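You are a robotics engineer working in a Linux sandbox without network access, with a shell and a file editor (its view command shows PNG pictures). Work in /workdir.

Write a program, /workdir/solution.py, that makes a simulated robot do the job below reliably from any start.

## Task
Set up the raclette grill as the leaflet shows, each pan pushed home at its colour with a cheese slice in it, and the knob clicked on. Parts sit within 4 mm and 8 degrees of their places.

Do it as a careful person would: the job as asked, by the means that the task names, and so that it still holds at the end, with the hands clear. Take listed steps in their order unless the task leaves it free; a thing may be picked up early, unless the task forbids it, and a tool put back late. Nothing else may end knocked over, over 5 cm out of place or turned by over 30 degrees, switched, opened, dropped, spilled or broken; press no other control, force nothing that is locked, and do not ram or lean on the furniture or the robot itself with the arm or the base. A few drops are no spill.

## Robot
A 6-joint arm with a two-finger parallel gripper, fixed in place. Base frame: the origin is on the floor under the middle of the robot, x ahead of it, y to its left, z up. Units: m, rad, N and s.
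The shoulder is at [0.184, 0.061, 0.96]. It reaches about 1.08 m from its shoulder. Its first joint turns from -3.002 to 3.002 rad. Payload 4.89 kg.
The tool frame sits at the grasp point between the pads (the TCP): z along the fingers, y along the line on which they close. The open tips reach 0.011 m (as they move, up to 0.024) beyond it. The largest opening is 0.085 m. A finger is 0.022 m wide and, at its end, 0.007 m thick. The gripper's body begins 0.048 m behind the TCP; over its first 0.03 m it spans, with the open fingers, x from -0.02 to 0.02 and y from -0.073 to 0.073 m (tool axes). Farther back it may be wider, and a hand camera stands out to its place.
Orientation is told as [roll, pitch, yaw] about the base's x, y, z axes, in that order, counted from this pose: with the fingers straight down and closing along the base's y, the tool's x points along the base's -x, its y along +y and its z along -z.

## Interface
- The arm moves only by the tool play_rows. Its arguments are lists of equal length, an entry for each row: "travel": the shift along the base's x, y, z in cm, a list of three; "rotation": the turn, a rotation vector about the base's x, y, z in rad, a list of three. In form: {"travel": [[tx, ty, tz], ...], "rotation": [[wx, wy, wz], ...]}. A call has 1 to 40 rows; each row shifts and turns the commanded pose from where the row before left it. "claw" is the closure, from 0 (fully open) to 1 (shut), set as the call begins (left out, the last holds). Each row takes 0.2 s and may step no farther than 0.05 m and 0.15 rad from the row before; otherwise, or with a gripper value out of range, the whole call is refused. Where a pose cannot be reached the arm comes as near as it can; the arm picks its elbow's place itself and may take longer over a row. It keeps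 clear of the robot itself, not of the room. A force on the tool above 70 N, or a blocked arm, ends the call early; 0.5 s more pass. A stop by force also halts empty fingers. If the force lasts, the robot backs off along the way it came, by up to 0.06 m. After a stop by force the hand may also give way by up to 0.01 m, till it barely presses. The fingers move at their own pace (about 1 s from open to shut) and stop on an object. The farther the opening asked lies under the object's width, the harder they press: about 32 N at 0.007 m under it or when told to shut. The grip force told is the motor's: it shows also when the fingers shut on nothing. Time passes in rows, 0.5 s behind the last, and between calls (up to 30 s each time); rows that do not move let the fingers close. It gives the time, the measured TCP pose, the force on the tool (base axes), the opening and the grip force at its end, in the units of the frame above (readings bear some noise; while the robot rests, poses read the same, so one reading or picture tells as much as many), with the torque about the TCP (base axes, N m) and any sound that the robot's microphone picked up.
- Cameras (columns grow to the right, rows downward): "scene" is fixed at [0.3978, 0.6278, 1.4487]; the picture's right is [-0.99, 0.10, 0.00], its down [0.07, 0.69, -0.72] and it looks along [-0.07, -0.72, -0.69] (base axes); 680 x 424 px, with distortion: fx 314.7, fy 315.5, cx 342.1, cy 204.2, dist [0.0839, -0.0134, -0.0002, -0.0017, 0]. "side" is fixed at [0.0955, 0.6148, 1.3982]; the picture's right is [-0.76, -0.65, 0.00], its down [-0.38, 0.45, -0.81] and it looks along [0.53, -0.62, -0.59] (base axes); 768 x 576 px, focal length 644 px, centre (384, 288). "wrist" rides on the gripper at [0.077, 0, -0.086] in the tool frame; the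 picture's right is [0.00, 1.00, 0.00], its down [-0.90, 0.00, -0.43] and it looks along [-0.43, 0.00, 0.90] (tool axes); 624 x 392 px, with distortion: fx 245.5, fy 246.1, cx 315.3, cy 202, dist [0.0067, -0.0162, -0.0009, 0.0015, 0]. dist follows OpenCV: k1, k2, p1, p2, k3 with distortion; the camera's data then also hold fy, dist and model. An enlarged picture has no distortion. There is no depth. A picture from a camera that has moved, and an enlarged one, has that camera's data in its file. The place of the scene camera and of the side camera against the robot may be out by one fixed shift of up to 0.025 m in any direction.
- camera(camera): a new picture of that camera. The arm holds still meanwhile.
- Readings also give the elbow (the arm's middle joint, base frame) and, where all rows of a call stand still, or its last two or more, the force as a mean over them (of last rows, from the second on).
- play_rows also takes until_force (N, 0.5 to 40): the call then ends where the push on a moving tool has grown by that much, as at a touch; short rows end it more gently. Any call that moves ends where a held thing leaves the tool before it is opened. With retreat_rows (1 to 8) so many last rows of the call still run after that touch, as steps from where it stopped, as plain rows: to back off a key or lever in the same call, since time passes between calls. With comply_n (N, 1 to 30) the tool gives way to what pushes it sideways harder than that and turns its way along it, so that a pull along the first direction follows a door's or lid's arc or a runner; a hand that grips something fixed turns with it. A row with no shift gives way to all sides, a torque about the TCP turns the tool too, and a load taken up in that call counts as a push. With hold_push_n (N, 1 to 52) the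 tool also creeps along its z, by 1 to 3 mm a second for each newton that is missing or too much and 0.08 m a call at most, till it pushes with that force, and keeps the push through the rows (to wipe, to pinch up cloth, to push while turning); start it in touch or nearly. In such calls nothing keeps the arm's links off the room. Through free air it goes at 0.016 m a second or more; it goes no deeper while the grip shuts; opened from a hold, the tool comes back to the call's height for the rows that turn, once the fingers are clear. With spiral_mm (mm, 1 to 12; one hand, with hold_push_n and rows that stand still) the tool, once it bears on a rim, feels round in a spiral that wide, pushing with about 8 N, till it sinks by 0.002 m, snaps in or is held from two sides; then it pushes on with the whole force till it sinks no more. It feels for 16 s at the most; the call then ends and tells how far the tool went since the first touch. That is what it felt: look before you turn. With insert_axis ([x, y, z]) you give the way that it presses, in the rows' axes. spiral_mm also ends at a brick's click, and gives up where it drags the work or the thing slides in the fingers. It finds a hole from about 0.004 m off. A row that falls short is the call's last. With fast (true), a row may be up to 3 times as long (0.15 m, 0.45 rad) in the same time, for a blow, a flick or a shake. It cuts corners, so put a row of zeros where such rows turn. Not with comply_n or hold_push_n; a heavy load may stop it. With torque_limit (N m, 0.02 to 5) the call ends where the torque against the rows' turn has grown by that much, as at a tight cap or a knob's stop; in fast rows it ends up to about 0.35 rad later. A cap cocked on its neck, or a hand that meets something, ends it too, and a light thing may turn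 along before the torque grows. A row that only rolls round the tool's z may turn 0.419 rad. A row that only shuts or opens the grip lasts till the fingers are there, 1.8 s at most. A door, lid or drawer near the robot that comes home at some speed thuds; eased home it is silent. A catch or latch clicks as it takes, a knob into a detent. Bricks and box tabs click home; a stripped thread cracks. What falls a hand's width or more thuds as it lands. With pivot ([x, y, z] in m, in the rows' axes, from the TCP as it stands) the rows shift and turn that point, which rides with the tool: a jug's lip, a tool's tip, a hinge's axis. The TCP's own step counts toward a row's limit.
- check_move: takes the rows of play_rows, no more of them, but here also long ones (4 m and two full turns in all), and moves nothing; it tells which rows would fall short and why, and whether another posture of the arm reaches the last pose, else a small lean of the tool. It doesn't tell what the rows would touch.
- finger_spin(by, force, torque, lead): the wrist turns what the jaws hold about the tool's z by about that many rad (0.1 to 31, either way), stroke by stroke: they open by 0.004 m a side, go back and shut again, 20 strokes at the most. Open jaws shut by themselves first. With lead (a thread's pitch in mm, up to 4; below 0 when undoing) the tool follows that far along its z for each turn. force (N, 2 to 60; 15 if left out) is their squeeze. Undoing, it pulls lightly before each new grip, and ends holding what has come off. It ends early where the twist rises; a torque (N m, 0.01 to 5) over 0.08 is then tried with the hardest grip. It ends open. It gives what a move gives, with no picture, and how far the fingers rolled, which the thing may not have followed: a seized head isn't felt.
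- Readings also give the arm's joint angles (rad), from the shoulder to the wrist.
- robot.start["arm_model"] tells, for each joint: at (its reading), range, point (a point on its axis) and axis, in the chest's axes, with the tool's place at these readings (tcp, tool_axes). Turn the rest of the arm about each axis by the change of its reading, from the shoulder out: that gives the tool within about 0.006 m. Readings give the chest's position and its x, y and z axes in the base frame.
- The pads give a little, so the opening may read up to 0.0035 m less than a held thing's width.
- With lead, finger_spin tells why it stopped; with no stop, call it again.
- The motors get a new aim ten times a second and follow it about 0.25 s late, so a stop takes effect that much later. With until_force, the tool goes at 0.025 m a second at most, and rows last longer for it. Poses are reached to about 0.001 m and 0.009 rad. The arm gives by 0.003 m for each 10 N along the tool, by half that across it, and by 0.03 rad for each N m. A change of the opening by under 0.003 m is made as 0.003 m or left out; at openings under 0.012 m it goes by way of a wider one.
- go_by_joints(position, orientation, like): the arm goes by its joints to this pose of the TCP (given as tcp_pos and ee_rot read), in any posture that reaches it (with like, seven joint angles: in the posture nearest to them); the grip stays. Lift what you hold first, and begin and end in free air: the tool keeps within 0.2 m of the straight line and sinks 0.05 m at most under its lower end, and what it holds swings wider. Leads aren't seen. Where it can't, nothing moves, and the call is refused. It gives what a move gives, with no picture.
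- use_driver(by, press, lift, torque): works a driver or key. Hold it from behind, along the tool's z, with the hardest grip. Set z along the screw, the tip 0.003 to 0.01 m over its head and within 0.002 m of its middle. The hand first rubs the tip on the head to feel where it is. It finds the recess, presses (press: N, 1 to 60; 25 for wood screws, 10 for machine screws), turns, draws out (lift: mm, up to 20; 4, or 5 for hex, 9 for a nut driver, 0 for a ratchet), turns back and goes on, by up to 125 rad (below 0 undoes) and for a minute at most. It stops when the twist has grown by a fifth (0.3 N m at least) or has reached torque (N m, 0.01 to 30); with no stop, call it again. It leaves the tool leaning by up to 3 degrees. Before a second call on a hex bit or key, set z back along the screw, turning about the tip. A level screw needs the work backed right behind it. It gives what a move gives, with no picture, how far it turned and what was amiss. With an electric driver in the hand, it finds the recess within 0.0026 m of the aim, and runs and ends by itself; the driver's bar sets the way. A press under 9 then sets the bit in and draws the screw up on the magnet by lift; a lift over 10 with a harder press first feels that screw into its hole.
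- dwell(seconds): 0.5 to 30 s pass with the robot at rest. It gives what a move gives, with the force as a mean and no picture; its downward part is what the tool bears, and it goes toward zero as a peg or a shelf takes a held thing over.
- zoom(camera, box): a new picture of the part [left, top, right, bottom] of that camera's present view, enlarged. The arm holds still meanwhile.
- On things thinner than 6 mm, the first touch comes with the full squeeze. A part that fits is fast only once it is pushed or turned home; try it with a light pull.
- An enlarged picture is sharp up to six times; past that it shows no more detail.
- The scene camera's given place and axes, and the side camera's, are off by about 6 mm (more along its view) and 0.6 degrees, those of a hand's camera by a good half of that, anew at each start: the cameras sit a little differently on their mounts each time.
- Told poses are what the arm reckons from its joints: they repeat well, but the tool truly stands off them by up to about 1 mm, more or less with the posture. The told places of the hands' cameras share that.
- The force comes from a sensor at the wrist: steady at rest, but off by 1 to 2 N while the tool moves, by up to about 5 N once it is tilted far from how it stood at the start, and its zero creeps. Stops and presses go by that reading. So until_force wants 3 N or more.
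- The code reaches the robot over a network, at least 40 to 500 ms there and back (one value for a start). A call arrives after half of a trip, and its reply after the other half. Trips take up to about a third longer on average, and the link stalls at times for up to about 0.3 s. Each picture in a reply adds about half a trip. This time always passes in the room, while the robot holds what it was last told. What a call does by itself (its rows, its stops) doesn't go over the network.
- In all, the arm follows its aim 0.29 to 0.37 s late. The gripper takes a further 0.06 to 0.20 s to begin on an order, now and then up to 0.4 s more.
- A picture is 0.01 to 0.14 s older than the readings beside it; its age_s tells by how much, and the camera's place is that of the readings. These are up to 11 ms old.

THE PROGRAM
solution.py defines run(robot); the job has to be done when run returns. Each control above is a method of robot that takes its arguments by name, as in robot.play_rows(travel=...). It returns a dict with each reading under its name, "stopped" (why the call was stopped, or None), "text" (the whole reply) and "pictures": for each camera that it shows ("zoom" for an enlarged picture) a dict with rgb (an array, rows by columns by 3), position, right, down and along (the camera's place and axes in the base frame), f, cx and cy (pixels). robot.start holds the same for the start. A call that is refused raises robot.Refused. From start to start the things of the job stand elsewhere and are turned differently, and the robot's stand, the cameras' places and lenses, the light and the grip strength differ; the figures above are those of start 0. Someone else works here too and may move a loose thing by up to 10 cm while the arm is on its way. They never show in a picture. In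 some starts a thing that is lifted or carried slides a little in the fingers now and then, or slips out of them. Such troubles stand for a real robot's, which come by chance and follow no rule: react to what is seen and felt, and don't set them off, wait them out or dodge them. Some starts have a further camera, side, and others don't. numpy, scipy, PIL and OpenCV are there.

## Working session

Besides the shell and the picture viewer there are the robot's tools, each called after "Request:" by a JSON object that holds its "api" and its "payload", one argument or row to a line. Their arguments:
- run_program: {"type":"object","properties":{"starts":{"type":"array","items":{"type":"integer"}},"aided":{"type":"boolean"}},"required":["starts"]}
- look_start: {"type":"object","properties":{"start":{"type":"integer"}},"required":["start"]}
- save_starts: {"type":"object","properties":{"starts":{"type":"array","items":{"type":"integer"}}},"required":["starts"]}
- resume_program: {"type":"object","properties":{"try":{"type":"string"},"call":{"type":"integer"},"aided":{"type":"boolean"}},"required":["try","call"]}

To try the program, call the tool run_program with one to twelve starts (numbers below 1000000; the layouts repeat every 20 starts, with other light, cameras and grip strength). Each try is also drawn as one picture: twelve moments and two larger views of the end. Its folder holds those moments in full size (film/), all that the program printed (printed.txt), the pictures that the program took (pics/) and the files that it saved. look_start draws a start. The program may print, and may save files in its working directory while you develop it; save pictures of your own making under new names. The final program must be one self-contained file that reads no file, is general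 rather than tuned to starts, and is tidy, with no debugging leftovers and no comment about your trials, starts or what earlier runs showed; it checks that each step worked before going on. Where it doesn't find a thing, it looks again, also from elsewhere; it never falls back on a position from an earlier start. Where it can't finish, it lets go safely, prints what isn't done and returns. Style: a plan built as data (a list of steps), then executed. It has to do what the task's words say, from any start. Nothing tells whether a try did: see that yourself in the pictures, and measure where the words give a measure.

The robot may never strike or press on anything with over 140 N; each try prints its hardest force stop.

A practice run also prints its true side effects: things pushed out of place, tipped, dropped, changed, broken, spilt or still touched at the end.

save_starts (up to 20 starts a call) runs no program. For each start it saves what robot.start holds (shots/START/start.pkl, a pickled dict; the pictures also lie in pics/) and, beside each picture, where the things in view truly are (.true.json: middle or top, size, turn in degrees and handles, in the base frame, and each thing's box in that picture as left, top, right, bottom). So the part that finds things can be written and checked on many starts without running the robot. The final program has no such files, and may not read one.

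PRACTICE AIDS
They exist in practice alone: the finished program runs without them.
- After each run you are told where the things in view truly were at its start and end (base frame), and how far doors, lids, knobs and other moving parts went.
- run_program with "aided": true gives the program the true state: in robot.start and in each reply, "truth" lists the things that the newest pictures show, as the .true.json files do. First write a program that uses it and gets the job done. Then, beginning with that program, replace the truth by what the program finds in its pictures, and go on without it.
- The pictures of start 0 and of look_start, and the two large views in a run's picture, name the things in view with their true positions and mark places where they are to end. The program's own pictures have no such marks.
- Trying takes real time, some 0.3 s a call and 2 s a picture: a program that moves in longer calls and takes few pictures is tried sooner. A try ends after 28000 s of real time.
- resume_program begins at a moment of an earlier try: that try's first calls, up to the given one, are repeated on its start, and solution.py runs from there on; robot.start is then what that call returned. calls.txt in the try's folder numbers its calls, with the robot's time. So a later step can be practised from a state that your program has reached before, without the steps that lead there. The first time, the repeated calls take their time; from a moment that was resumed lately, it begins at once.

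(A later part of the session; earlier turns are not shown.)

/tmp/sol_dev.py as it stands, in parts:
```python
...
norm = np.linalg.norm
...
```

View /workdir/v/a.png

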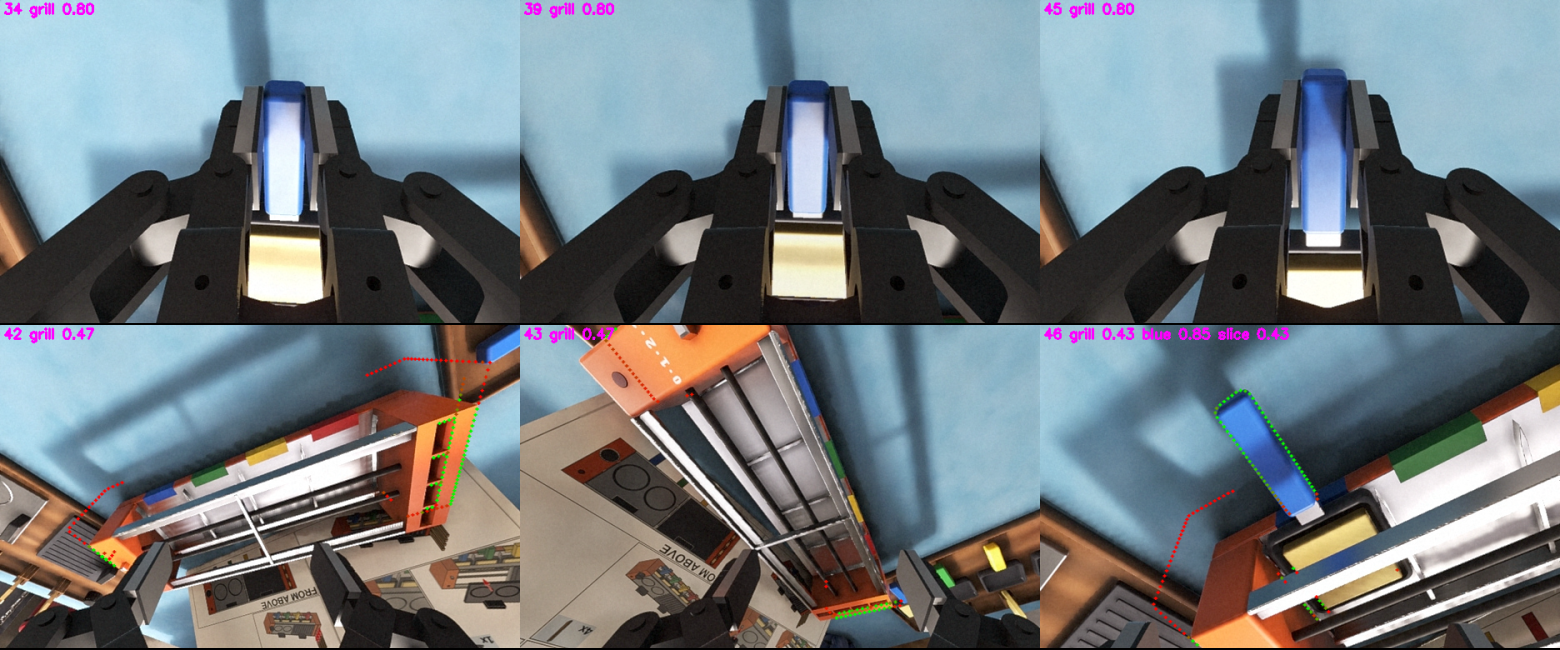

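```bash
cd /workdir; cat > dev/st.py <<'E'
"""support statistics from logs: right and wrong fits"""
import sys,glob,re,numpy as np
K={}
for f in sorted(glob.glob(f'/workdir/runs/{sys.argv[1]}*/printed.txt')):
    for l in open(f):
        m=re.match(r'\s+(fit|FAIL) (\w+) (\w+) v\[(\d+).*?sup ([\d.]+)(?:->([\d.]+)#(\d+)|\(max ([\d.]+)\))? d \[(.*?)\] \[(.*?)\] err \[(.*?)\] yaw (\S+) tilt ([\d.]+)/(\d+)',l)
        if not m: continue
        ok,who,nm,v,s0,s1,k,mx,d,r,e,yaw,t,tt=m.groups(); nm='pan' if nm in('red','yellow','green','blue') else nm
        e=np.linalg.norm([float(x) for x in e.split()]); te=abs(float(t)-float(tt)); te=min(te,abs(180-float(t)-float(tt)))
        right=e<2.8 and te<3; s=float(s1 or mx or s0)
        K.setdefault((nm,who),[]).append((ok=='fit',right,s,float(s0),f.split('/')[-2][9:]+':'+v,round(e,1),round(te)))
for k in sorted(K):
    A=K[k]; good=sorted(a[2] for a in A if a[0] and a[1])
    print(*k,len(good),'min/10%/med',*(np.percentile(good,[0,10,50]).round(2) if good else []),'| WRONG',[(a[3],a[2],*a[4:]) for a in A if a[0] and not a[1]][:7],'| MISSED',[(a[2],a[4]) for a in A if not a[0] and a[1]][:5])
E
python dev/st.py 020 | sed "s/np.float64//g; s/'//g"; grep -h "shows sup" runs/020*/printed.txt | awk '{print $3}' | sort | head -12 | tr '\n' ' '
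```

```text
grill inspect 10 min/10%/med 0.63 0.64 0.69 | WRONG [] | MISSED []
grill put 152 min/10%/med 0.74 0.8 0.8 | WRONG [(0.8, 0.8, 5:45, (23.8), 0), (0.8, 0.8, 5:72, (23.9), 0), (0.8, 0.8, 5:73, (23.9), 0), (0.8, 0.8, 5:74, (23.9), 0), (0.8, 0.8, 5:75, (23.9), 0), (0.8, 0.8, 5:76, (23.9), 0), (0.8, 0.8, 5:77, (24.8), 0)] | MISSED []
grill study 200 min/10%/med 0.66 0.73 0.82 | WRONG [(0.24, 0.47, 5:42, (23.8), 0), (0.47, 0.47, 5:48, (24.0), 0), (0.48, 0.48, 5:52, (23.8), 0), (0.47, 0.47, 5:55, (23.6), 0), (0.48, 0.48, 5:58, (23.8), 0), (0.47, 0.47, 5:61, (23.7), 0), (0.47, 0.47, 5:69, (23.9), 0)] | MISSED []
knob fetch 12 min/10%/med 0.54 0.54 0.58 | WRONG [] | MISSED []
knob study 11 min/10%/med 0.56 0.59 0.62 | WRONG [] | MISSED []
pan fetch 54 min/10%/med 0.66 0.82 0.87 | WRONG [(0.7, 0.7, 13:68, (0.7), 3), (0.48, 0.48, 14:48, (1.0), 23), (0.48, 0.48, 14:51, (0.4), 23), (0.5, 0.5, 14:54, (0.8), 23), (0.67, 0.67, 5:54, (1.1), 23), (0.64, 0.64, 5:57, (1.6), 23), (0.62, 0.62, 5:60, (1.5), 23)] | MISSED []
pan put 47 min/10%/med 0.76 0.8 0.88 | WRONG [] | MISSED []
pan study 96 min/10%/med 0.55 0.62 0.71 | WRONG [(0.63, 0.68, 12:36, (2.4), 6), (0.69, 0.75, 13:64, (0.9), 3), (0.59, 0.65, 14:36, (0.6), 23), (0.57, 0.57, 14:38, (0.6), 23), (0.65, 0.65, 14:43, (0.8), 23), (0.64, 0.64, 14:46, (0.4), 23), (0.63, 0.63, 14:49, (0.6), 23)] | MISSED []
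pancake fetch 13 min/10%/med 0.57 0.72 0.77 | WRONG [] | MISSED []
pancake study 13 min/10%/med 0.59 0.62 0.64 | WRONG [] | MISSED []
ribbed fetch 14 min/10%/med 0.44 0.56 0.66 | WRONG [(0.37, 0.59, 10:76, (3.2), 0), (0.38, 0.58, 10:80, (3.6), 0), (0.59, 0.59, 14:81, (3.5), 1), (0.61, 0.61, 17:64, (3.3), 2), (0.55, 0.55, 19:70, (4.9), 1), (0.48, 0.61, 3:64, (3.7), 1), (0.4, 0.57, 6:91, (4.3), 2)] | MISSED []
ribbed study 18 min/10%/med 0.5 0.51 0.56 | WRONG [(0.47, 0.54, 10:74, (3.1), 0), (0.48, 0.54, 10:78, (3.4), 0), (0.52, 0.6, 19:68, (5.3), 1), (0.51, 0.57, 19:72, (3.3), 2), (0.47, 0.54, 6:89, (2.9), 2), (0.48, 0.54, 6:99, (3.3), 2)] | MISSED []
scraper fetch 46 min/10%/med 0.51 0.56 0.68 | WRONG [] | MISSED []
scraper holds 41 min/10%/med 0.48 0.58 0.72 | WRONG [(0.69, 0.74, 12:93, (9.5), 0), (0.72, 0.72, 12:95, (9.6), 1), (0.73, 0.73, 12:97, (10.0), 1), (0.61, 0.67, 12:107, (6.8), 2), (0.63, 0.63, 12:109, (6.5), 2), (0.65, 0.65, 12:111, (7.5), 2), (0.51, 0.56, 14:94, (2.5), 4)] | MISSED []
scraper study 43 min/10%/med 0.49 0.6 0.7 | WRONG [] | MISSED []
slice fetch 57 min/10%/med 0.63 0.82 0.88 | WRONG [] | MISSED []
slice holds 50 min/10%/med 0.79 0.83 0.9 | WRONG [(0.8, 0.85, 16:60, (5.7), 6)] | MISSED []
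slice study 110 min/10%/med 0.5 0.68 0.79 | WRONG [(0.6, 0.77, 12:36, (0.4), 4), (0.15, 0.53, 5:50, (11.8), 26), (0.49, 0.59, 5:122, (2.4), 3)] | MISSED []
0.46 0.47 0.52 0.54 0.55 0.56 0.56 0.57 0.57 0.58 0.59 0.60 
```

```bash
cd /workdir; grep -v '^$' runs/020_start2/printed.txt | grep -v "stock\|shows\|move 2/12" | cut -c1-175 | awk '/yellow pan try 1/{p=1} /push the yellow pan home try 1/{p=0} p' | head -60;  grep -v '^$' runs/020_start13/printed.txt | grep -v "stock\|shows\|move 2/12" | cut -c1-175 | awk '/knob on try 1/{p=1} /scraper 1/{p=0} p' | head -20
```

```text
[362s] lay a slice in the yellow pan try 1
    choose 0 pick [523. 545. 800.  -0.   0. -30.] put [478. 459. 788.  -0.   0.  35.] 16
    fit fetch slice v[38] sup 0.85 d [-0.5  0.5  0. ] [ 0.   0.  -0.1] err [ 0.2 -1.1  0. ] yaw -0.1 tilt 90.0/90
To lay a slice in the yellow pan: the fingers missed the cheese slice.
    UNDONE [77.8 87.6 20.9] [  0.1 -90.    0.1]
[384s] lay a slice in the yellow pan try 2
    fit study slice v[39, 40] sup 0.85 d [ 0.6 -0.5  0. ] [-0.   0.  -0.1] err [ 0.8 -1.6  0. ] yaw -0.2 tilt 90.0/90
    choose 0 pick [523. 545. 800.  -0.   0. -30.] put [478. 459. 788.  -0.   0.  35.] 16
    fit fetch slice v[41] sup 0.87 d [-0.5 -0.   0. ] [ 0.  0. -0.] err [ 0.3 -1.6  0.1] yaw -0.2 tilt 90.0/90
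    weight 0.0 op 48.2 g 0.4
    FAIL holds slice v[42] sup 0.11(max 0.22) d [0. 0. 0.] [-0.  0. -0.] err [-17.4 -14.8  39.2] yaw 4.7 tilt 25.4/0
To lay a slice in the yellow pan: the cheese slice is no longer in the fingers.
    FAIL holds slice v[43] sup 0.11(max 0.22) d [0. 0. 0.] [0. 0. 0.] err [-17.4 -14.8  39.2] yaw 4.7 tilt 25.4/0
    UNDONE [-1.8  0.6 47.4] [ -0.3 -25.4   0. ]
[430s] lay a slice in the yellow pan try 3
    FAIL study slice v[44, 45] sup 0.10(max 0.26) d [0. 0. 0.] [-0.  0. -0.] err [-17.4 -14.8  39.2] yaw 4.7 tilt 25.4/0
    FAIL study slice v[46, 47] sup 0.05(max 0.34) d [0. 0. 0.] [-0.  0. -0.] err [-17.4 -14.8  39.2] yaw 4.7 tilt 25.4/0
    candidates cheese slice v[48, 49] [(0.53, [479.0, 476.0, 746.0], 0), (0.52, [478.0, 477.0, 746.0], 0), (0.33, [473.0, 461.0, 771.0], 90)] truth [([0.482, 0.041, 0.768], -1
    fit study slice v[50, 51] sup 0.31->0.93#8 d [-5.2 -3.4 11.9] [-0.1 -0.5 -0.4] err [ 1.  -1.5  0. ] yaw -0.3 tilt 0.5/0
    choose 2 pick [494. 471. 782.  -5.  -0.  25.] put [466. 459. 792.  -0.   0.  -0.] 16
    fit fetch slice v[52] sup 0.90 d [-0.   0.1  0. ] [-0.  -0.   0.1] err [ 1.  -1.5  0. ] yaw -0.2 tilt 0.5/0
      ! 501s stopped stopped in row 1: the held thing left the tool; the commanded pose is now the measured one [493.9 470.7 782. ]
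    weight 0.2 op 48.2 g 0.8
    FAIL holds slice v[53] sup 0.20(max 0.32) d [0. 0. 0.] [-0.  0.  0.] err [-18.5   1.4  42.2] yaw -3.0 tilt 24.8/12
To lay a slice in the yellow pan: the cheese slice is no longer in the fingers.
    FAIL holds slice v[54] sup 0.20(max 0.32) d [0. 0. 0.] [ 0.  0. -0.] err [-18.5   1.4  42.2] yaw -3.0 tilt 24.8/12
    UNDONE [-0.8 -0.3 47.4] [  0.2 -24.8   0.2]
[520s] lay a slice in the yellow pan try 4
    FAIL study slice v[55, 56] sup 0.12(max 0.36) d [0. 0. 0.] [-0.  0.  0.] err [-18.5   1.4  42.2] yaw -3.0 tilt 24.8/12
    FAIL study slice v[57, 58] sup 0.03(max 0.20) d [0. 0. 0.] [-0.  0.  0.] err [-18.5   1.4  42.2] yaw -3.0 tilt 24.8/12
    candidates cheese slice v[59, 60] [(0.54, [479.0, 457.0, 746.0], 0), (0.46, [478.0, 459.0, 746.0], 0), (0.31, [472.0, 456.0, 771.0], 90)] truth [([0.482, 0.041, 0.768], -1
    fit study slice v[61, 62] sup 0.37->0.91#8 d [-3.3 -1.   9.6] [ -1.1 -12.7  -1. ] err [ 0.3 -1.2  0.6] yaw -0.3 tilt 12.7/12
    choose 0 pick [502. 457. 776.   2.  -2.  47.] put [478. 459. 788.  -0.   0.  35.] 16
    fit fetch slice v[63] sup 0.87 d [ 0.2  0.  -0. ] [0.  0.  0.4] err [ 0.6 -1.2  0.6] yaw 0.1 tilt 12.7/12
      ! 588s stopped stopped in row 1: the held thing left the tool; the commanded pose is now the measured one [501.8 457.3 776.8]
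    weight 0.0 op 48.2 g 0.4
    FAIL holds slice v[64] sup 0.11(max 0.27) d [0. 0. 0.] [ 0. -0.  0.] err [-18.1   4.   40.4] yaw -3.3 tilt 24.8/13
To lay a slice in the yellow pan: the cheese slice is no longer in the fingers.
    FAIL holds slice v[65] sup 0.12(max 0.26) d [0. 0. 0.] [-0. -0.  0.] err [-18.1   4.   40.4] yaw -3.3 tilt 24.8/13
    UNDONE [-1.5  0.3 46.6] [ -0.  -24.8  -0. ]
[606s] lay a slice in the yellow pan try 5
    FAIL study slice v[66, 67] sup 0.14(max 0.35) d [0. 0. 0.] [ 0. -0. -0.] err [-18.1   4.   40.4] yaw -3.3 tilt 24.8/13
    FAIL study slice v[68, 69] sup 0.04(max 0.20) d [0. 0. 0.] [ 0. -0. -0.] err [-18.1   4.   40.4] yaw -3.3 tilt 24.8/13
    candidates cheese slice v[70, 71] [(0.51, [477.0, 455.0, 746.0], 0), (0.47, [477.0, 457.0, 746.0], 0), (0.29, [470.0, 454.0, 771.0], 90)] truth [([0.482, 0.041, 0.768], -1
    fit study slice v[72, 73] sup 0.41->0.90#8 d [-3.1 -1.   9.3] [  0.3 -13.    0.4] err [ 0.  -1.  -0.7] yaw 0.3 tilt 13.0/13
    choose 0 pick [500. 456. 776.   3.  -0.  47.] put [478. 459. 788.  -0.   0.  35.] 16
    fit fetch slice v[74] sup 0.83 d [ 0.1 -0.1 -0. ] [-0.  0.  0.] err [ 0.1 -1.1 -0.7] yaw 0.3 tilt 13.0/13
    weight 0.4 op 46.1 g 0.8
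    fit holds slice v[75] sup 0.86 d [-0.4  0.   2.6] [-0.   0.5  0. ] err [ 0.9 -1.3 -1.2] yaw 0.8 tilt 24.6/27
    fit put yellow v[76] sup 0.68->0.90#2 d [-1.5 -2.3 -0. ] [0.  0.  1.2] err [ 0.4 -1.   0.2] yaw -0.0 tilt 0.0/0
    fit study yellow v[77, 78] sup 0.83 d [-0.   0.3  0. ] [ 0. -0. -0.] err [ 0.4 -0.7  0.2] yaw -0.0 tilt 0.0/0
    fit study slice v[77, 78] sup 0.85 d [ 0.5 -1.4 -0. ] [-0.  -0.  -1.5] err [ 0.3 -1.9  0.1] yaw 0.5 tilt 0.0/0
    DONE [ 0.5 -1.4 -0. ] [-0.  -0.  -1.5]
[996s] click the knob on try 1
    choose 0 pick [ 722. -420.  779.    1.    0.   -0.] put [ 587. -166.  852.   -0.    0.   -0.] 16
    fit fetch knob v[89] sup 0.59 d [0.4 0.1 0. ] [-0.  0.  0.] err [-0.4 -0.2 -0.1] yaw 1.3 tilt 0.0/0
To click the knob on: the fingers missed the knob.
    UNDONE [254.5 135.9 -72.9] [-0.  -0.   1.4]
[1018s] click the knob on try 2
    FAIL study knob v[90, 91] sup 0.01(max 0.04) d [0. 0. 0.] [ 0. -0. -0.] err [ -7.4 -78.2  -0.1] yaw -6.7 tilt 0.0/0
    FAIL study knob v[92, 93] sup 0.00(max 0.04) d [0. 0. 0.] [ 0. -0. -0.] err [ -7.4 -78.2  -0.1] yaw -6.7 tilt 0.0/0
[1082s] mount [ 0.2 -2.5 -6.4] [ 0.3  0.2 -0.1] grill [602.3 -10.5 739.9] -90.1 trays [(array([598., 309., 740.]), np.float64(0.5)), (array([ 599., -333.,  740.]), np.float64(
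    choose 0 pick [ 730. -343.  779.    0.    0.   -0.] put [ 587. -166.  852.   -0.    0.   -0.] 16
    fit fetch knob v[99] sup 0.59 d [0.4 0.  0. ] [ 0.  0. -0.] err [ 0.1 -0.8 -0.1] yaw -7.8 tilt 0.0/0
    weight 0.9 op 27.3 g 38.9
    fit put grill v[100] sup 0.87 d [ 0.1  0.1 -0. ] [ 0. -0.  0.] err [-0.6 -0.4 -0.1] yaw -0.1 tilt 0.0/0
      ! 1127s heard: snap
      ! 1127s stopped stopped in row 5: it sank and bears again, or is held from two sides; the commanded pose is now the measured one [ 587.2 -164.8  852.3]
    click True [ 0.4  0.6 -7.9] 7.2s F [-1.6, -0.8, 3.0] the tool went since the first touch: [0.0003, 0.0008, -0.001]
    fit study grill v[101, 102] sup 0.91 d [-0.2  0.  -0. ] [0.  0.  0.1] err [-0.8 -0.4 -0.1] yaw -0.0 tilt 0.0/0
    fit study knob v[101, 102] sup 0.65 d [ 0.1 -0.   0. ] [-0.  0.  0.] err [ 0.3 -0.4 -0.2] yaw -8.0 tilt 0.0/0
    DONE [0.  0.1 0. ] [-0. -0.  0.]
```

```bash
cd /workdir; for d in runs/020*; do echo -n "$(basename $d | cut -c10-): "; grep "weight" $d/printed.txt | awk '$4>40 {printf "%s/%s ", $4,$6}'; echo; done; head -c 600 runs/020_start2/calls.txt; echo; awk '$0 ~ / 3[67][0-9]\.[0-9]* s/ || /t=3[67][0-9]/' runs/020_start2/calls.txt | cut -c1-200 | head -20
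```

```text
1: 47.5/1.4 46.9/0.9 47.5/1.4 46.9/0.8 
10: 47.5/1.0 48.8/1.3 48.4/0.8 48.4/0.8 48.1/1.0 47.5/0.7 47.5/0.6 
12: 47.6/0.7 48.1/0.8 47.6/0.7 46.8/1.2 
13: 47.6/1.2 47.6/0.8 48.1/0.5 47.6/0.7 
14: 47.5/1.1 47.2/0.8 47.5/1.1 47.5/1.1 
16: 47.5/1.3 47.5/1.2 47.5/0.8 46.4/1.7 47.5/0.9 
17: 47.7/0.7 48.0/0.3 48.0/1.3 47.7/1.0 
19: 47.5/1.2 47.2/1.1 46.8/0.8 47.5/1.1 
2: 47.5/1.1 47.9/1.1 48.2/0.4 48.2/0.8 48.2/0.4 46.1/0.8 47.5/0.6 
3: 47.7/1.0 48.0/1.1 47.7/1.2 48.0/1.1 
5: 47.6/0.7 47.6/1.5 47.6/0.6 47.6/0.3 
6: 47.7/1.4 47.7/1.0 48.1/1.4 46.2/1.5 47.7/1.3 
1 2.8 s play_rows
2 4.2 s dwell
3 4.3 s zoom
4 4.8 s check_move
5 7.6 s play_rows
6 9.1 s dwell
7 9.2 s zoom
8 9.4 s check_move
9 12.9 s play_rows
10 14.3 s dwell
11 14.5 s zoom
12 14.9 s check_move
13 20.0 s play_rows
14 21.4 s dwell
15 21.6 s zoom
16 21.8 s check_move
17 24.7 s play_rows
18 26.1 s dwell
19 26.2 s zoom
20 26.4 s check_move
21 30.4 s play_rows
22 31.8 s dwell
23 31.9 s zoom
24 32.1 s check_move
25 36.2 s play_rows
26 37.6 s dwell
27 37.7 s zoom
28 38.0 s check_move
29 41.3 s play_rows
30 42.7 s dwell
31 42.8 s zoom
32 43.0 s check_move
33 46.9 s play_rows
34 48.4 s dwell
35 48
208 360.6 s play_rows
209 362.1 s dwell
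210 362.2 s zoom
211 366.4 s check_move
212 366.8 s check_move
213 371.0 s play_rows
214 372.4 s dwell
215 372.5 s zoom
216 374.0 s play_rows
217 375.1 s play_rows
218 377.4 s play_rows
219 378.8 s play_rows
```

```bash
cd /workdir; grep -v '^$' runs/020_start12/printed.txt | grep -v "stock\|shows\|move 2/12\|grill v" | cut -c1-160 | awk '/scraper 2 in its slot try 1/{p=1} /scraper 4/{p=0} p' | head -40; cd dev; python v.py 020_start12 93 107 87
```

```text
[1187s] stand scraper 2 in its slot try 1
    choose 0 pick [ 449. -374.  862.  -90.    0.    0.] put [518. 195. 896.  -0.   0.  -0.] 16
    fit fetch scraper v[101] sup 0.72 d [ 0.4  0.  -0. ] [-0.  -0.   0.2] err [ 0.9 -0.6 -0.4] yaw 0.1 tilt 0.0/0
    weight 0.3 op 6.8 g 42.3
    fit holds scraper v[102] sup 0.68 d [-0.8 -0.   0.4] [ 0.  -0.6 -0. ] err [ 1.7  0.5 -0.4] yaw 0.4 tilt 0.6/0
    move 1.5/3N TOUCH short [ 0.7 -0.   0.9] F [1.1, 0.2, 0.1] op 6.8 g 43.1
    fit study scraper v[104, 105] sup 0.49->0.76#6 d [-1.1 -1.5  0.2] [ 1.8 -0.1  0.1] err [ 0.5 -0.8 -0.3] yaw -0.1 tilt 1.8/2
    DONE [-1.   0.3  0.2] [ 1.8 -0.1  0.1]
[1250s] stand scraper 3 in its slot try 1
    choose 0 pick [ 506. -374.  862.  -90.    0.    0.] put [491. 195. 896.  -0.   0.  -0.] 16
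    fit fetch scraper v[106] sup 0.72 d [ 0.2 -0.3 -0. ] [ 0.  -0.   0.1] err [ 0.7 -1.  -0.4] yaw 0.1 tilt 0.0/0
    weight 0.9 op 6.8 g 42.7
    fit holds scraper v[107] sup 0.61->0.67#6 d [-4.  -0.   3.9] [ 0.   1.8 -0. ] err [ 5.3 -0.  -4.2] yaw -0.3 tilt 2.1/0
    move 3/4N TOUCH short [1.1 0.6 1. ] F [1.2, 0.5, -0.3] op 6.8 g 42.5
    fit holds scraper v[109] sup 0.63 d [-0.  -0.   0.3] [ 0.   0.1 -0. ] err [ 4.9  0.3 -4.3] yaw -0.3 tilt 0.2/2
    move 3/4N TOUCH short [ 0.8 -0.2  6.2] F [3.4, 0.2, -2.1] op 6.8 g 41.9
    fit holds scraper v[111] sup 0.65 d [-0.6 -0.   0.7] [ 0.  -0.8 -0. ] err [ 5.4  0.  -5.2] yaw 0.1 tilt 0.7/3
    move 1.5/3N TOUCH short [ 0.6 -0.4  2.7] F [1.6, 1.0, -1.0] op 6.8 g 42.8
    fit study scraper v[113, 114] sup 0.60 d [-0.1 -0.5  0. ] [ 0.   0.  -0.1] err [ 0.4 -1.  -0.4] yaw 0.8 tilt 0.0/0
    DONE [-0.1 -0.5  0. ] [ 0.   0.  -0.1]
```

View /workdir/v/a.png

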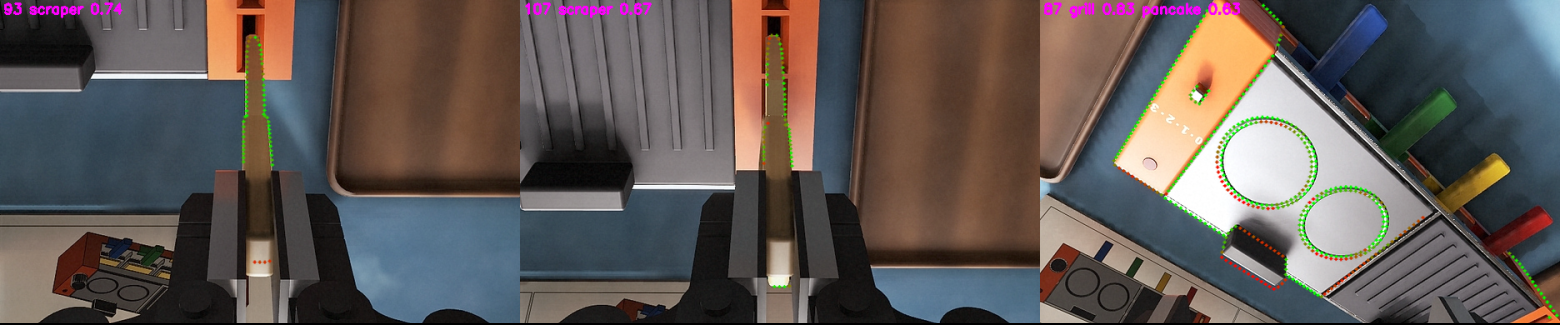

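```bash
cd /workdir; cat > /tmp/a.py <<'E'
import sys,glob,re,numpy as np
K={}
for f in sorted(glob.glob(f'/workdir/runs/020*/printed.txt')):
    if 'start5' in f: continue
    for l in open(f):
        m=re.match(r'\s+fit (\w+) (\w+) v\[(\d+).*?sup ([\d.]+)->([\d.]+)#(\d+) d \[(.*?)\] \[(.*?)\] err \[(.*?)\] yaw (\S+) tilt ([\d.]+)/(\d+)',l)
        if not m: continue
        who,nm,v,s0,s1,k,d,r,e,yaw,t,tt=m.groups(); nm='pan' if nm in('red','yellow','green','blue') else nm
        e=np.array(e.split(),float); d=np.array(d.split(),float); r=np.array(r.split(),float)
        if float(s0)<.4: continue
        K.setdefault((nm,who),[]).append(f"{s0[1:]}+{float(s1)-float(s0):.2f}"[:].replace('+0.','+.')+f" d{np.linalg.norm(d):.0f} r{np.linalg.norm(r):.0f} e{np.linalg.norm(e):.0f} t{abs(float(t)-float(tt)):.0f}")
for k in sorted(K):
    if k!=('ribbed','study'): print(*k,':',' | '.join(sorted(K[k],key=lambda x:x[4:7])))
E
python /tmp/a.py
```

```text
grill put : .71+.05 d1 r0 e2 t0
pan fetch : .48+.00 d1 r0 e1 t23
pan put : .68+.22 d3 r1 e1 t0
pan study : .63+.05 d3 r6 e2 t6 | .67+.05 d3 r2 e1 t2 | .64+.05 d2 r1 e1 t1 | .68+.06 d3 r2 e2 t2 | .69+.06 d2 r3 e1 t3 | .59+.06 d2 r23 e1 t23 | .57+.07 d2 r0 e1 t0 | .63+.07 d3 r0 e2 t0 | .49+.15 d3 r0 e2 t0 | .53+.17 d3 r0 e1 t0 | .61+.17 d3 r0 e2 t0
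pancake study : .53+.10 d3 r2 e2 t2 | .53+.10 d3 r2 e1 t2
ribbed fetch : .47+.06 d2 r1 e5 t2 | .48+.11 d2 r1 e4 t2 | .48+.13 d2 r1 e4 t1 | .40+.17 d2 r1 e4 t2
scraper fetch : .58+.06 d1 r0 e2 t1 | .65+.07 d1 r0 e2 t1 | .52+.09 d1 r0 e1 t1 | .40+.11 d2 r0 e2 t2 | .46+.19 d2 r0 e1 t1 | .43+.31 d3 r0 e2 t1 | .44+.36 d2 r0 e1 t1
scraper holds : .69+.05 d9 r1 e9 t0 | .51+.05 d3 r4 e3 t4 | .63+.05 d7 r0 e8 t0 | .61+.06 d6 r2 e7 t2 | .61+.06 d4 r3 e6 t2
scraper study : .57+.09 d1 r1 e1 t0 | .63+.09 d1 r1 e1 t0 | .64+.11 d1 r1 e1 t0 | .40+.18 d2 r2 e1 t0 | .43+.19 d2 r2 e0 t0 | .57+.21 d2 r2 e1 t0 | .60+.21 d1 r2 e1 t0 | .57+.24 d2 r2 e1 t0 | .55+.25 d2 r2 e1 t0 | .57+.25 d2 r2 e1 t0 | .49+.27 d2 r2 e1 t0
slice holds : .80+.05 d4 r6 e6 t6 | .54+.25 d8 r3 e3 t3
slice study : .80+.05 d1 r0 e2 t0 | .72+.06 d2 r1 e1 t1 | .65+.06 d1 r1 e1 t2 | .76+.07 d1 r0 e1 t0 | .77+.08 d1 r1 e0 t0 | .69+.13 d1 r1 e1 t0 | .65+.16 d2 r0 e1 t0 | .60+.17 d1 r3 e0 t4 | .41+.49 d10 r13 e1 t0 | .42+.50 d9 r10 e1 t0
```

```bash
cd /workdir; for d in runs/020*; do grep "shows sup" $d/printed.txt | head -9 | awk '{print $3}' | sort | head -1 | tr '\n' ' '; done; echo; grep -v '^$' runs/020_start6/printed.txt | grep -v "stock\|shows\|move 2/12\|fit .* grill v" | cut -c1-180 | awk '/yellow pan try 1/{p=1} /push the yellow pan home try 1/{p=0} p' | head -30; grep -v '^$' runs/020_start6/printed.txt | grep -v "stock\|shows\|move 2/12\|fit .* grill v" | cut -c1-150 | awk '/ribbed plate on try 2/{p=1} p' | grep -v "DONE\|choose" | head -60
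```

```text
0.79 0.73 0.76 0.82 0.67 0.67 0.79 0.80 0.81 0.69 0.73 0.79 
[413s] lay a slice in the yellow pan try 1
    choose 0 pick [724. 447. 801.   0.   0. -30.] put [679. 360. 788.  -0.   0.  35.] 16
    fit fetch slice v[38] sup 0.91 d [-0.3 -0.1  0. ] [ 0.   0.  -0.2] err [ 1.4 -0.2  0.6] yaw -0.1 tilt 90.0/90
      ! 433s stopped stopped in row 1: the held thing left the tool; the commanded pose is now the measured one [723.8 446.5 800.2]
    weight 0.9 op 48.1 g 1.4
    fit holds slice v[39] sup 0.92 d [ 0.2 -0.  -0.5] [ 0.  -0.8 -0. ] err [ 1.1 -0.2  1.4] yaw -0.3 tilt 25.7/25
    FAIL put yellow v[40] sup 0.25(max 0.27) d [0. 0. 0.] [ 0. -0. -0.] err [-88.   -5.5   0.7] yaw -2.5 tilt 0.0/0
To lay a slice in the yellow pan: the yellow pan is not where it was.
    fit holds slice v[41] sup 0.92 d [ 0.2 -0.  -0.2] [ 0.  -0.4 -0. ] err [ 1.1 -0.3  1.7] yaw -0.3 tilt 26.1/25
    move 2/4N TOUCH short [-0.  -0.2 11.1] F [0.6, -1.3, -0.4] op 48.1 g 1.5
    UNDONE [69.4 87.4 32. ] [-0.2 90.   0.2]
[465s] lay a slice in the yellow pan try 2
    FAIL study yellow v[42, 43] sup 0.00(max 0.02) d [0. 0. 0.] [ 0. -0. -0.] err [-88.   -5.5   0.7] yaw -2.5 tilt 0.0/0
    FAIL study yellow v[44, 45] sup 0.00(max 0.01) d [0. 0. 0.] [ 0. -0. -0.] err [-88.   -5.5   0.7] yaw -2.5 tilt 0.0/0
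[532s] mount [-0.2 -2.9 -0.4] [ 0.4 -0.2 -0.1] grill [676.5  42.8 740.5] -89.0 trays [(array([699., 360., 740.]), np.float64(0.0)), (array([ 699., -281.,  741.]), np.float64(-0.2))
    FAIL study slice v[51, 52] sup 0.06(max 0.19) d [0. 0. 0.] [ 0. -0. -0.] err [27.5 -0.4 24.7] yaw -0.2 tilt 90.0/160
    FAIL study slice v[53, 54] sup 0.06(max 0.21) d [0. 0. 0.] [ 0. -0. -0.] err [27.5 -0.4 24.7] yaw -0.2 tilt 90.0/160
    candidates cheese slice v[55, 56] [(0.55, [710.0, 447.0, 747.0], 0), (0.36, [685.0, 447.0, 772.0], 90), (0.36, [708.0, 433.0, 772.0], 90)] truth [([0.678, -0.061, 0.768], 91.0,
    fit study slice v[57, 58] sup 0.38->0.93#8 d [-2.1 -0.6  8.5] [  0.4 -19.8  -0.8] err [ 0.9 -0.4  1.1] yaw -0.0 tilt 19.8/160
    choose 2 pick [720. 447. 784.   0.   0.   5.] put [754. 365. 793.   2.   0.   0.] 16
    fit fetch slice v[59] sup 0.93 d [0.2 0.  0. ] [-0.  0. -0.] err [ 1.  -0.3  1.1] yaw -0.0 tilt 19.8/160
    weight 0.2 op 46.2 g 1.5
    fit holds slice v[60] sup 0.90 d [ 0.  -0.   1.3] [ 0.  -2.5 -0. ] err [1.5 0.5 0.3] yaw -0.2 tilt 27.6/155
    fit put yellow v[61] sup 0.88 d [-0.2 -0.  -0. ] [ 0.  0. -0.] err [ 0.7 -0.4  0.6] yaw 0.0 tilt 0.0/0
    fit study yellow v[62, 63] sup 0.82 d [-0.1  0.3  0. ] [ 0.  -0.  -0.2] err [ 0.6 -0.1  0.6] yaw -0.2 tilt 0.0/0
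    fit study slice v[62, 63] sup 0.71 d [ 0.9 -0.2  0. ] [ 0.  -0.   0.1] err [0.4 0.  0.6] yaw -0.1 tilt 0.0/180
    DONE [ 0.9 -0.2  0. ] [ 0.  -0.   0.1]
[1039s] set the ribbed plate on try 2
    fit fetch ribbed v[91] sup 0.40->0.57#5 d [ 1.7 -0.9 -0. ] [0.  0.  0.6] err [ 3.7 -0.9  2.1] yaw 0.1 tilt 1.8/0
    move 3/8N TOUCH short [ 0.   0.1 -5.2] F [-1.5, -0.1, -3.8] op 11.8 g 34.9
    weight 3.2 op 11.8 g 34.8
To set the ribbed plate on: the ribbed plate is stuck.
    move 2/4N TOUCH short [-2.7 -0.1  1.4] F [-2.0, -0.2, -4.0] op 11.8 g 34.6
[1073s] set the ribbed plate on try 3
    fit study ribbed v[92, 93] sup 0.51 d [-1.1  0.2  0. ] [-0.   0.  -0.1] err [ 1.7 -0.7  2.1] yaw -0.0 tilt 1.8/0
    fit fetch ribbed v[94] sup 0.59 d [ 1.  -0.2 -0. ] [0.  0.  0.4] err [ 2.7 -0.9  2.1] yaw 0.4 tilt 1.8/0
    weight 5.3 op 11.8 g 34.8
To set the ribbed plate on: the ribbed plate is stuck.
    move 2/4N TOUCH short [-2.5  0.1  2.8] F [-1.6, 0.1, -3.3] op 11.8 g 34.9
[1120s] set the ribbed plate on try 4
    fit study ribbed v[95, 96] sup 0.49->0.54#6 d [-1.3  0.7  0.1] [-0.  0. -1.] err [ 1.4 -0.2  2.1] yaw -0.6 tilt 1.8/0
    fit fetch ribbed v[97] sup 0.48->0.59#5 d [ 2.  -0.7  0. ] [0.  0.  0.6] err [ 3.3 -0.9  2.1] yaw 0.0 tilt 1.8/0
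    fit fetch ribbed v[98] sup 0.59 d [-0.1  0.1 -0. ] [0.  0.  0.1] err [ 3.2 -0.8  2.1] yaw 0.1 tilt 1.8/0
    move 3/8N TOUCH short [ 0.4  0.  -5.8] F [-1.4, 0.5, -4.2] op 11.8 g 35.0
    weight 2.1 op 11.8 g 34.9
To set the ribbed plate on: the ribbed plate is stuck.
    move 2/4N TOUCH short [-2.4 -0.   1.2] F [-2.4, 0.1, -3.8] op 11.8 g 35.3
[1172s] set the ribbed plate on try 5
    fit study ribbed v[99, 100] sup 0.48->0.54#13 d [-1.3  0.7  0.6] [-0.6  0.1 -1. ] err [ 1.9 -0.1  2.7] yaw -0.9 tilt 2.0/0
    fit fetch ribbed v[101] sup 0.47->0.53#5 d [ 1.6 -0.7  0. ] [-0.  -0.   0.6] err [ 3.5 -0.9  2.7] yaw -0.3 tilt 2.0/0
    weight 4.4 op 11.8 g 34.6
To set the ribbed plate on: the ribbed plate is stuck.
    move 2/4N TOUCH short [ 2.  -0.2  4.9] F [-0.8, 0.6, -1.7] op 11.8 g 35.1
[1218s] set the ribbed plate on try 6
    fit study ribbed v[102, 103] sup 0.44->0.57#18 d [2.3 0.5 2.1] [ 0.3 -1.7 -0.3] err [-0.2 -0.4  1.8] yaw -0.6 tilt 3.4/3
    fit fetch ribbed v[104] sup 0.65 d [ 0.3 -0.5 -0. ] [0.  0.  0.6] err [ 0.1 -0.8  1.8] yaw -0.1 tilt 3.4/3
    weight 2.8 op 11.8 g 35.2
    move 1.5/3N TOUCH short [-0.1  0.2  7.1] F [-1.5, 1.1, -3.6] op 11.8 g 34.3
    fit study ribbed v[106, 107] sup 0.51 d [ 0.8  0.1 -0. ] [-0.  -0.   0.2] err [ 1.1 -1.2  0.5] yaw -0.0 tilt 0.0/0
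[1299s] set the pancake plate on try 1
    fit fetch pancake v[108] sup 0.75 d [-0.4 -0.3 -0. ] [0. 0. 0.] err [ 0.6 -1.1  0.5] yaw -0.0 tilt 0.0/0
    weight 2.9 op 11.8 g 34.7
    move 1.5/3N TOUCH short [0.5 0.1 1.7] F [-0.8, 0.4, -3.9] op 11.8 g 34.9
    fit study pancake v[110, 111] sup 0.64 d [ 0.7 -0.1  0. ] [-0.  -0.  -0.1] err [ 0.7 -0.2  0.5] yaw -0.3 tilt 0.0/0
[1368s] click the knob on try 1
    fit fetch knob v[112] sup 0.61 d [0.1 0.2 0. ] [-0.  0.  0.] err [ 0.2 -0.7  0.6] yaw 1.6 tilt 0.0/0
    weight -0.6 op 27.4 g 35.0
      ! 1415s heard: snap
      ! 1415s stopped stopped in row 5: it sank and bears again, or is held from two sides; the commanded pose is now the measured one [ 664.2 -112.1 
    click True [ 0.3  0.7 -7.3] 8.2s F [-1.7, 1.8, 1.1] the tool went since the first touch: [0.0002, 0.0005, -0.0011]
    fit study knob v[114, 115] sup 0.63 d [ 0.  -0.2  0. ] [-0.  0.  0.] err [ 0.5 -0.5  0.4] yaw 1.8 tilt 0.0/0
[1433s] stand scraper 1 in its slot try 1
    fit fetch scraper v[116] sup 0.61 d [-0.1 -0.3  0. ] [ 0.  -0.  -0.3] err [-0.4 -1.   0.5] yaw -0.5 tilt 0.0/1
    weight 0.2 op 6.7 g 34.6
    fit holds scraper v[117] sup 0.80 d [-0.4 -0.   0.1] [ 0.  -0.4 -0. ] err [ 0.5 -0.2  0.6] yaw -0.4 tilt 0.2/0
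    move 1.5/3N TOUCH short [-0.1  0.   0.9] F [-1.3, 0.0, -1.2] op 6.7 g 34.8
    fit study scraper v[119, 120] sup 0.57->0.81#6 d [-1.3  1.5  0.4] [-1.5 -0.1  0.4] err [ 0.6 -0.1  0.9] yaw -0.1 tilt 1.5/2
[1499s] stand scraper 2 in its slot try 1
    fit fetch scraper v[121] sup 0.85 d [ 1.3 -0.3 -0. ] [ 0.  -0.  -0.2] err [ 0.9 -1.   0.5] yaw -0.4 tilt 0.0/0
    weight 0.1 op 7.0 g 34.8
    fit holds scraper v[122] sup 0.74 d [-0.8 -0.   0. ] [ 0.  -0.6 -0. ] err [1.5 0.7 0.7] yaw -0.2 tilt 0.8/0
    fit study scraper v[124, 125] sup 0.57->0.82#6 d [-1.2 -1.3  0.3] [ 1.8 -0.1 -0.5] err [ 0.5 -0.2  0.9] yaw -0.9 tilt 1.8/2
[1565s] stand scraper 3 in its slot try 1
    fit fetch scraper v[126] sup 0.64 d [-0.1 -0.3  0. ] [-0.  -0.  -0.3] err [ 0.3 -1.   0.5] yaw -0.5 tilt 0.0/1
    weight 0.8 op 6.7 g 34.7
    fit holds scraper v[127] sup 0.73 d [-0.6 -0.  -0.3] [ 0.  -0.1 -0. ] err [ 0.5 -0.   1.1] yaw 0.2 tilt 0.1/0
    fit study scraper v[129, 130] sup 0.63->0.72#6 d [-0.8  1.1  0.1] [-1. -0.  0.] err [1.  0.  0.7] yaw 0.6 tilt 1.0/1
```

```bash
cd /workdir; grep -v '^$' runs/020_start14/printed.txt | awk '/push the .* home try 1/{p=1;c=0} /DONE/{if(p)print; p=0} p' | grep -v "choose\|weight\|put grill" | cut -c1-135 | head -34; grep mount runs/020_start14/printed.txt | cut -c1-90
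```

```text
[191s] push the blue pan home try 1
    fit study grill v[21, 22] sup 0.79 d [-0.1 -0.1 -0. ] [ 0.  0. -0.] err [-0.2  0.9 -0.1] yaw -0.1 tilt 0.0/0
    fit fetch blue v[23] sup 0.87 d [-0.3 -0.1 -0. ] [-0.  -0.   0.1] err [-0.7  0.5 -0.1] yaw 0.1 tilt 0.0/0
    move 1/4N free short [-0.1  0.4 -0.3] F [-1.6, -0.2, -0.7] op 15.8 g 38.8
    fit study grill v[25, 26] sup 0.74 d [-0.1  0.  -0. ] [0.  0.  0.1] err [-0.3  0.9 -0.1] yaw -0.1 tilt 0.0/0
    fit study blue v[25, 26] sup 0.64->0.69#6 d [1.6 0.5 0.8] [-1.  -0.6 -0.4] err [1.  0.4 0.7] yaw -0.5 tilt 1.2/0
    fit study slice v[25, 26] sup 0.65 d [-2.   0.6 -0. ] [ 0.  -0.  -0.1] err [-0.6  1.2  1.2] yaw -0.9 tilt 1.2/0
    DONE [-0.4  1.7  0.8] [ 0.6 -1.  -0.4]
[345s] push the green pan home try 1
    fit study grill v[32, 33] sup 0.75 d [ 0.  0. -0.] [-0.   0.  -0.1] err [-0.3  0.9 -0.1] yaw -0.2 tilt 0.0/0
    fit fetch green v[34] sup 0.85 d [-0.2 -0.4 -0. ] [-0.  -0.   0.1] err [ 0.3  0.3 -0.1] yaw -0.0 tilt 0.0/0
    move 1/4N free short [ 0.6 -0.2 -0.2] F [-2.1, 0.0, 0.0] op 15.8 g 38.8
    fit study grill v[36, 37] sup 0.68 d [ 0.   0.1 -0. ] [ 0. -0.  0.] err [-0.2  1.  -0.1] yaw -0.2 tilt 0.0/0
    fit study green v[36, 37] sup 0.59->0.65#19 d [ 2.2 -0.1 -0.2] [-23.3   0.9   1.1] err [ 0.5 -0.1 -0.3] yaw 1.3 tilt 23.3/0
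    FAIL study slice v[36, 37] sup 0.40(max 0.45) d [0. 0. 0.] [-0. -0. -0.] err [ 1.1  1.3 -0.6] yaw 1.4 tilt 23.8/0
    UNDONE [3.7 2.1 0.6] [ -1.3 -23.3   1.1]
[696s] push the yellow pan home try 1
    fit study grill v[60, 61] sup 0.80 d [ 0.2 -0.  -0. ] [-0.  0. -0.] err [ 0.1  1.2 -0.2] yaw -0.2 tilt 0.0/0
    fit study green v[60, 61] sup 0.65 d [ 0.4  0.1 -0. ] [ 0.  -0.  -0.1] err [ 1.3  0.1 -0.4] yaw 0.8 tilt 23.3/0
    fit fetch yellow v[62] sup 0.84 d [-0.1 -0.2 -0. ] [-0.  -0.  -0.1] err [-0.8  0.4  0. ] yaw -0.1 tilt 0.0/0
    move 1/4N free short [0.2 0.2 0.4] F [-1.2, 0.0, -0.7] op 15.8 g 38.4
    fit study grill v[64, 65] sup 0.81 d [ 0.1 -0.   0. ] [ 0.  0. -0.] err [ 0.2  1.1 -0.2] yaw -0.2 tilt 0.0/0
    fit study yellow v[64, 65] sup 0.55 d [1.6 0.8 0. ] [ 0.   0.  -0.1] err [ 0.3  1.  -0.1] yaw -0.3 tilt 0.0/0
    fit study slice v[64, 65] sup 0.81 d [0.1 0.6 0. ] [ 0.  -0.   0.1] err [ 0.7  0.8 -0.1] yaw 0.2 tilt 0.0/0
    DONE [-0.8  1.6  0. ] [-0.   0.  -0.1]
[844s] push the red pan home try 1
    fit study grill v[71, 72] sup 0.79 d [-0.3 -0.2 -0. ] [0. 0. 0.] err [-0.1  1.  -0.2] yaw -0.2 tilt 0.0/0
    fit fetch red v[73] sup 0.85 d [-0.  -0.4 -0. ] [-0.  0. -0.] err [0.2 0.2 0.1] yaw 0.2 tilt 0.0/0
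    move 2/3N TOUCH short [-0.3 -0.2  0.6] F [-0.9, 0.5, -0.1] op 15.8 g 39.0
    move 1/4N free short [0.1 0.6 0.1] F [-2.2, -1.0, -0.5] op 15.8 g 38.9
    fit study grill v[75, 76] sup 0.76 d [ 0.2 -0.   0. ] [ 0.  -0.   0.1] err [ 0.1  0.9 -0.2] yaw -0.1 tilt 0.0/0
    fit study red v[75, 76] sup 0.57->0.64#6 d [1.6 1.5 0.7] [ 0.3 -0.2 -0.2] err [1.  0.3 0.5] yaw -0.3 tilt 0.4/0
    fit study slice v[75, 76] sup 0.56 d [-0.9 -0.1 -0. ] [-0.   0.   0.1] err [0.1 0.4 0.6] yaw 0.0 tilt 0.4/0
    DONE [-1.5  1.7  0.7] [ 0.2  0.3 -0.2]
[102s] mount [0.1 0.9 5.6] [-0.1 -0.1  0. ] grill [542.  93. 740.] -89.1 trays [(array([54
```

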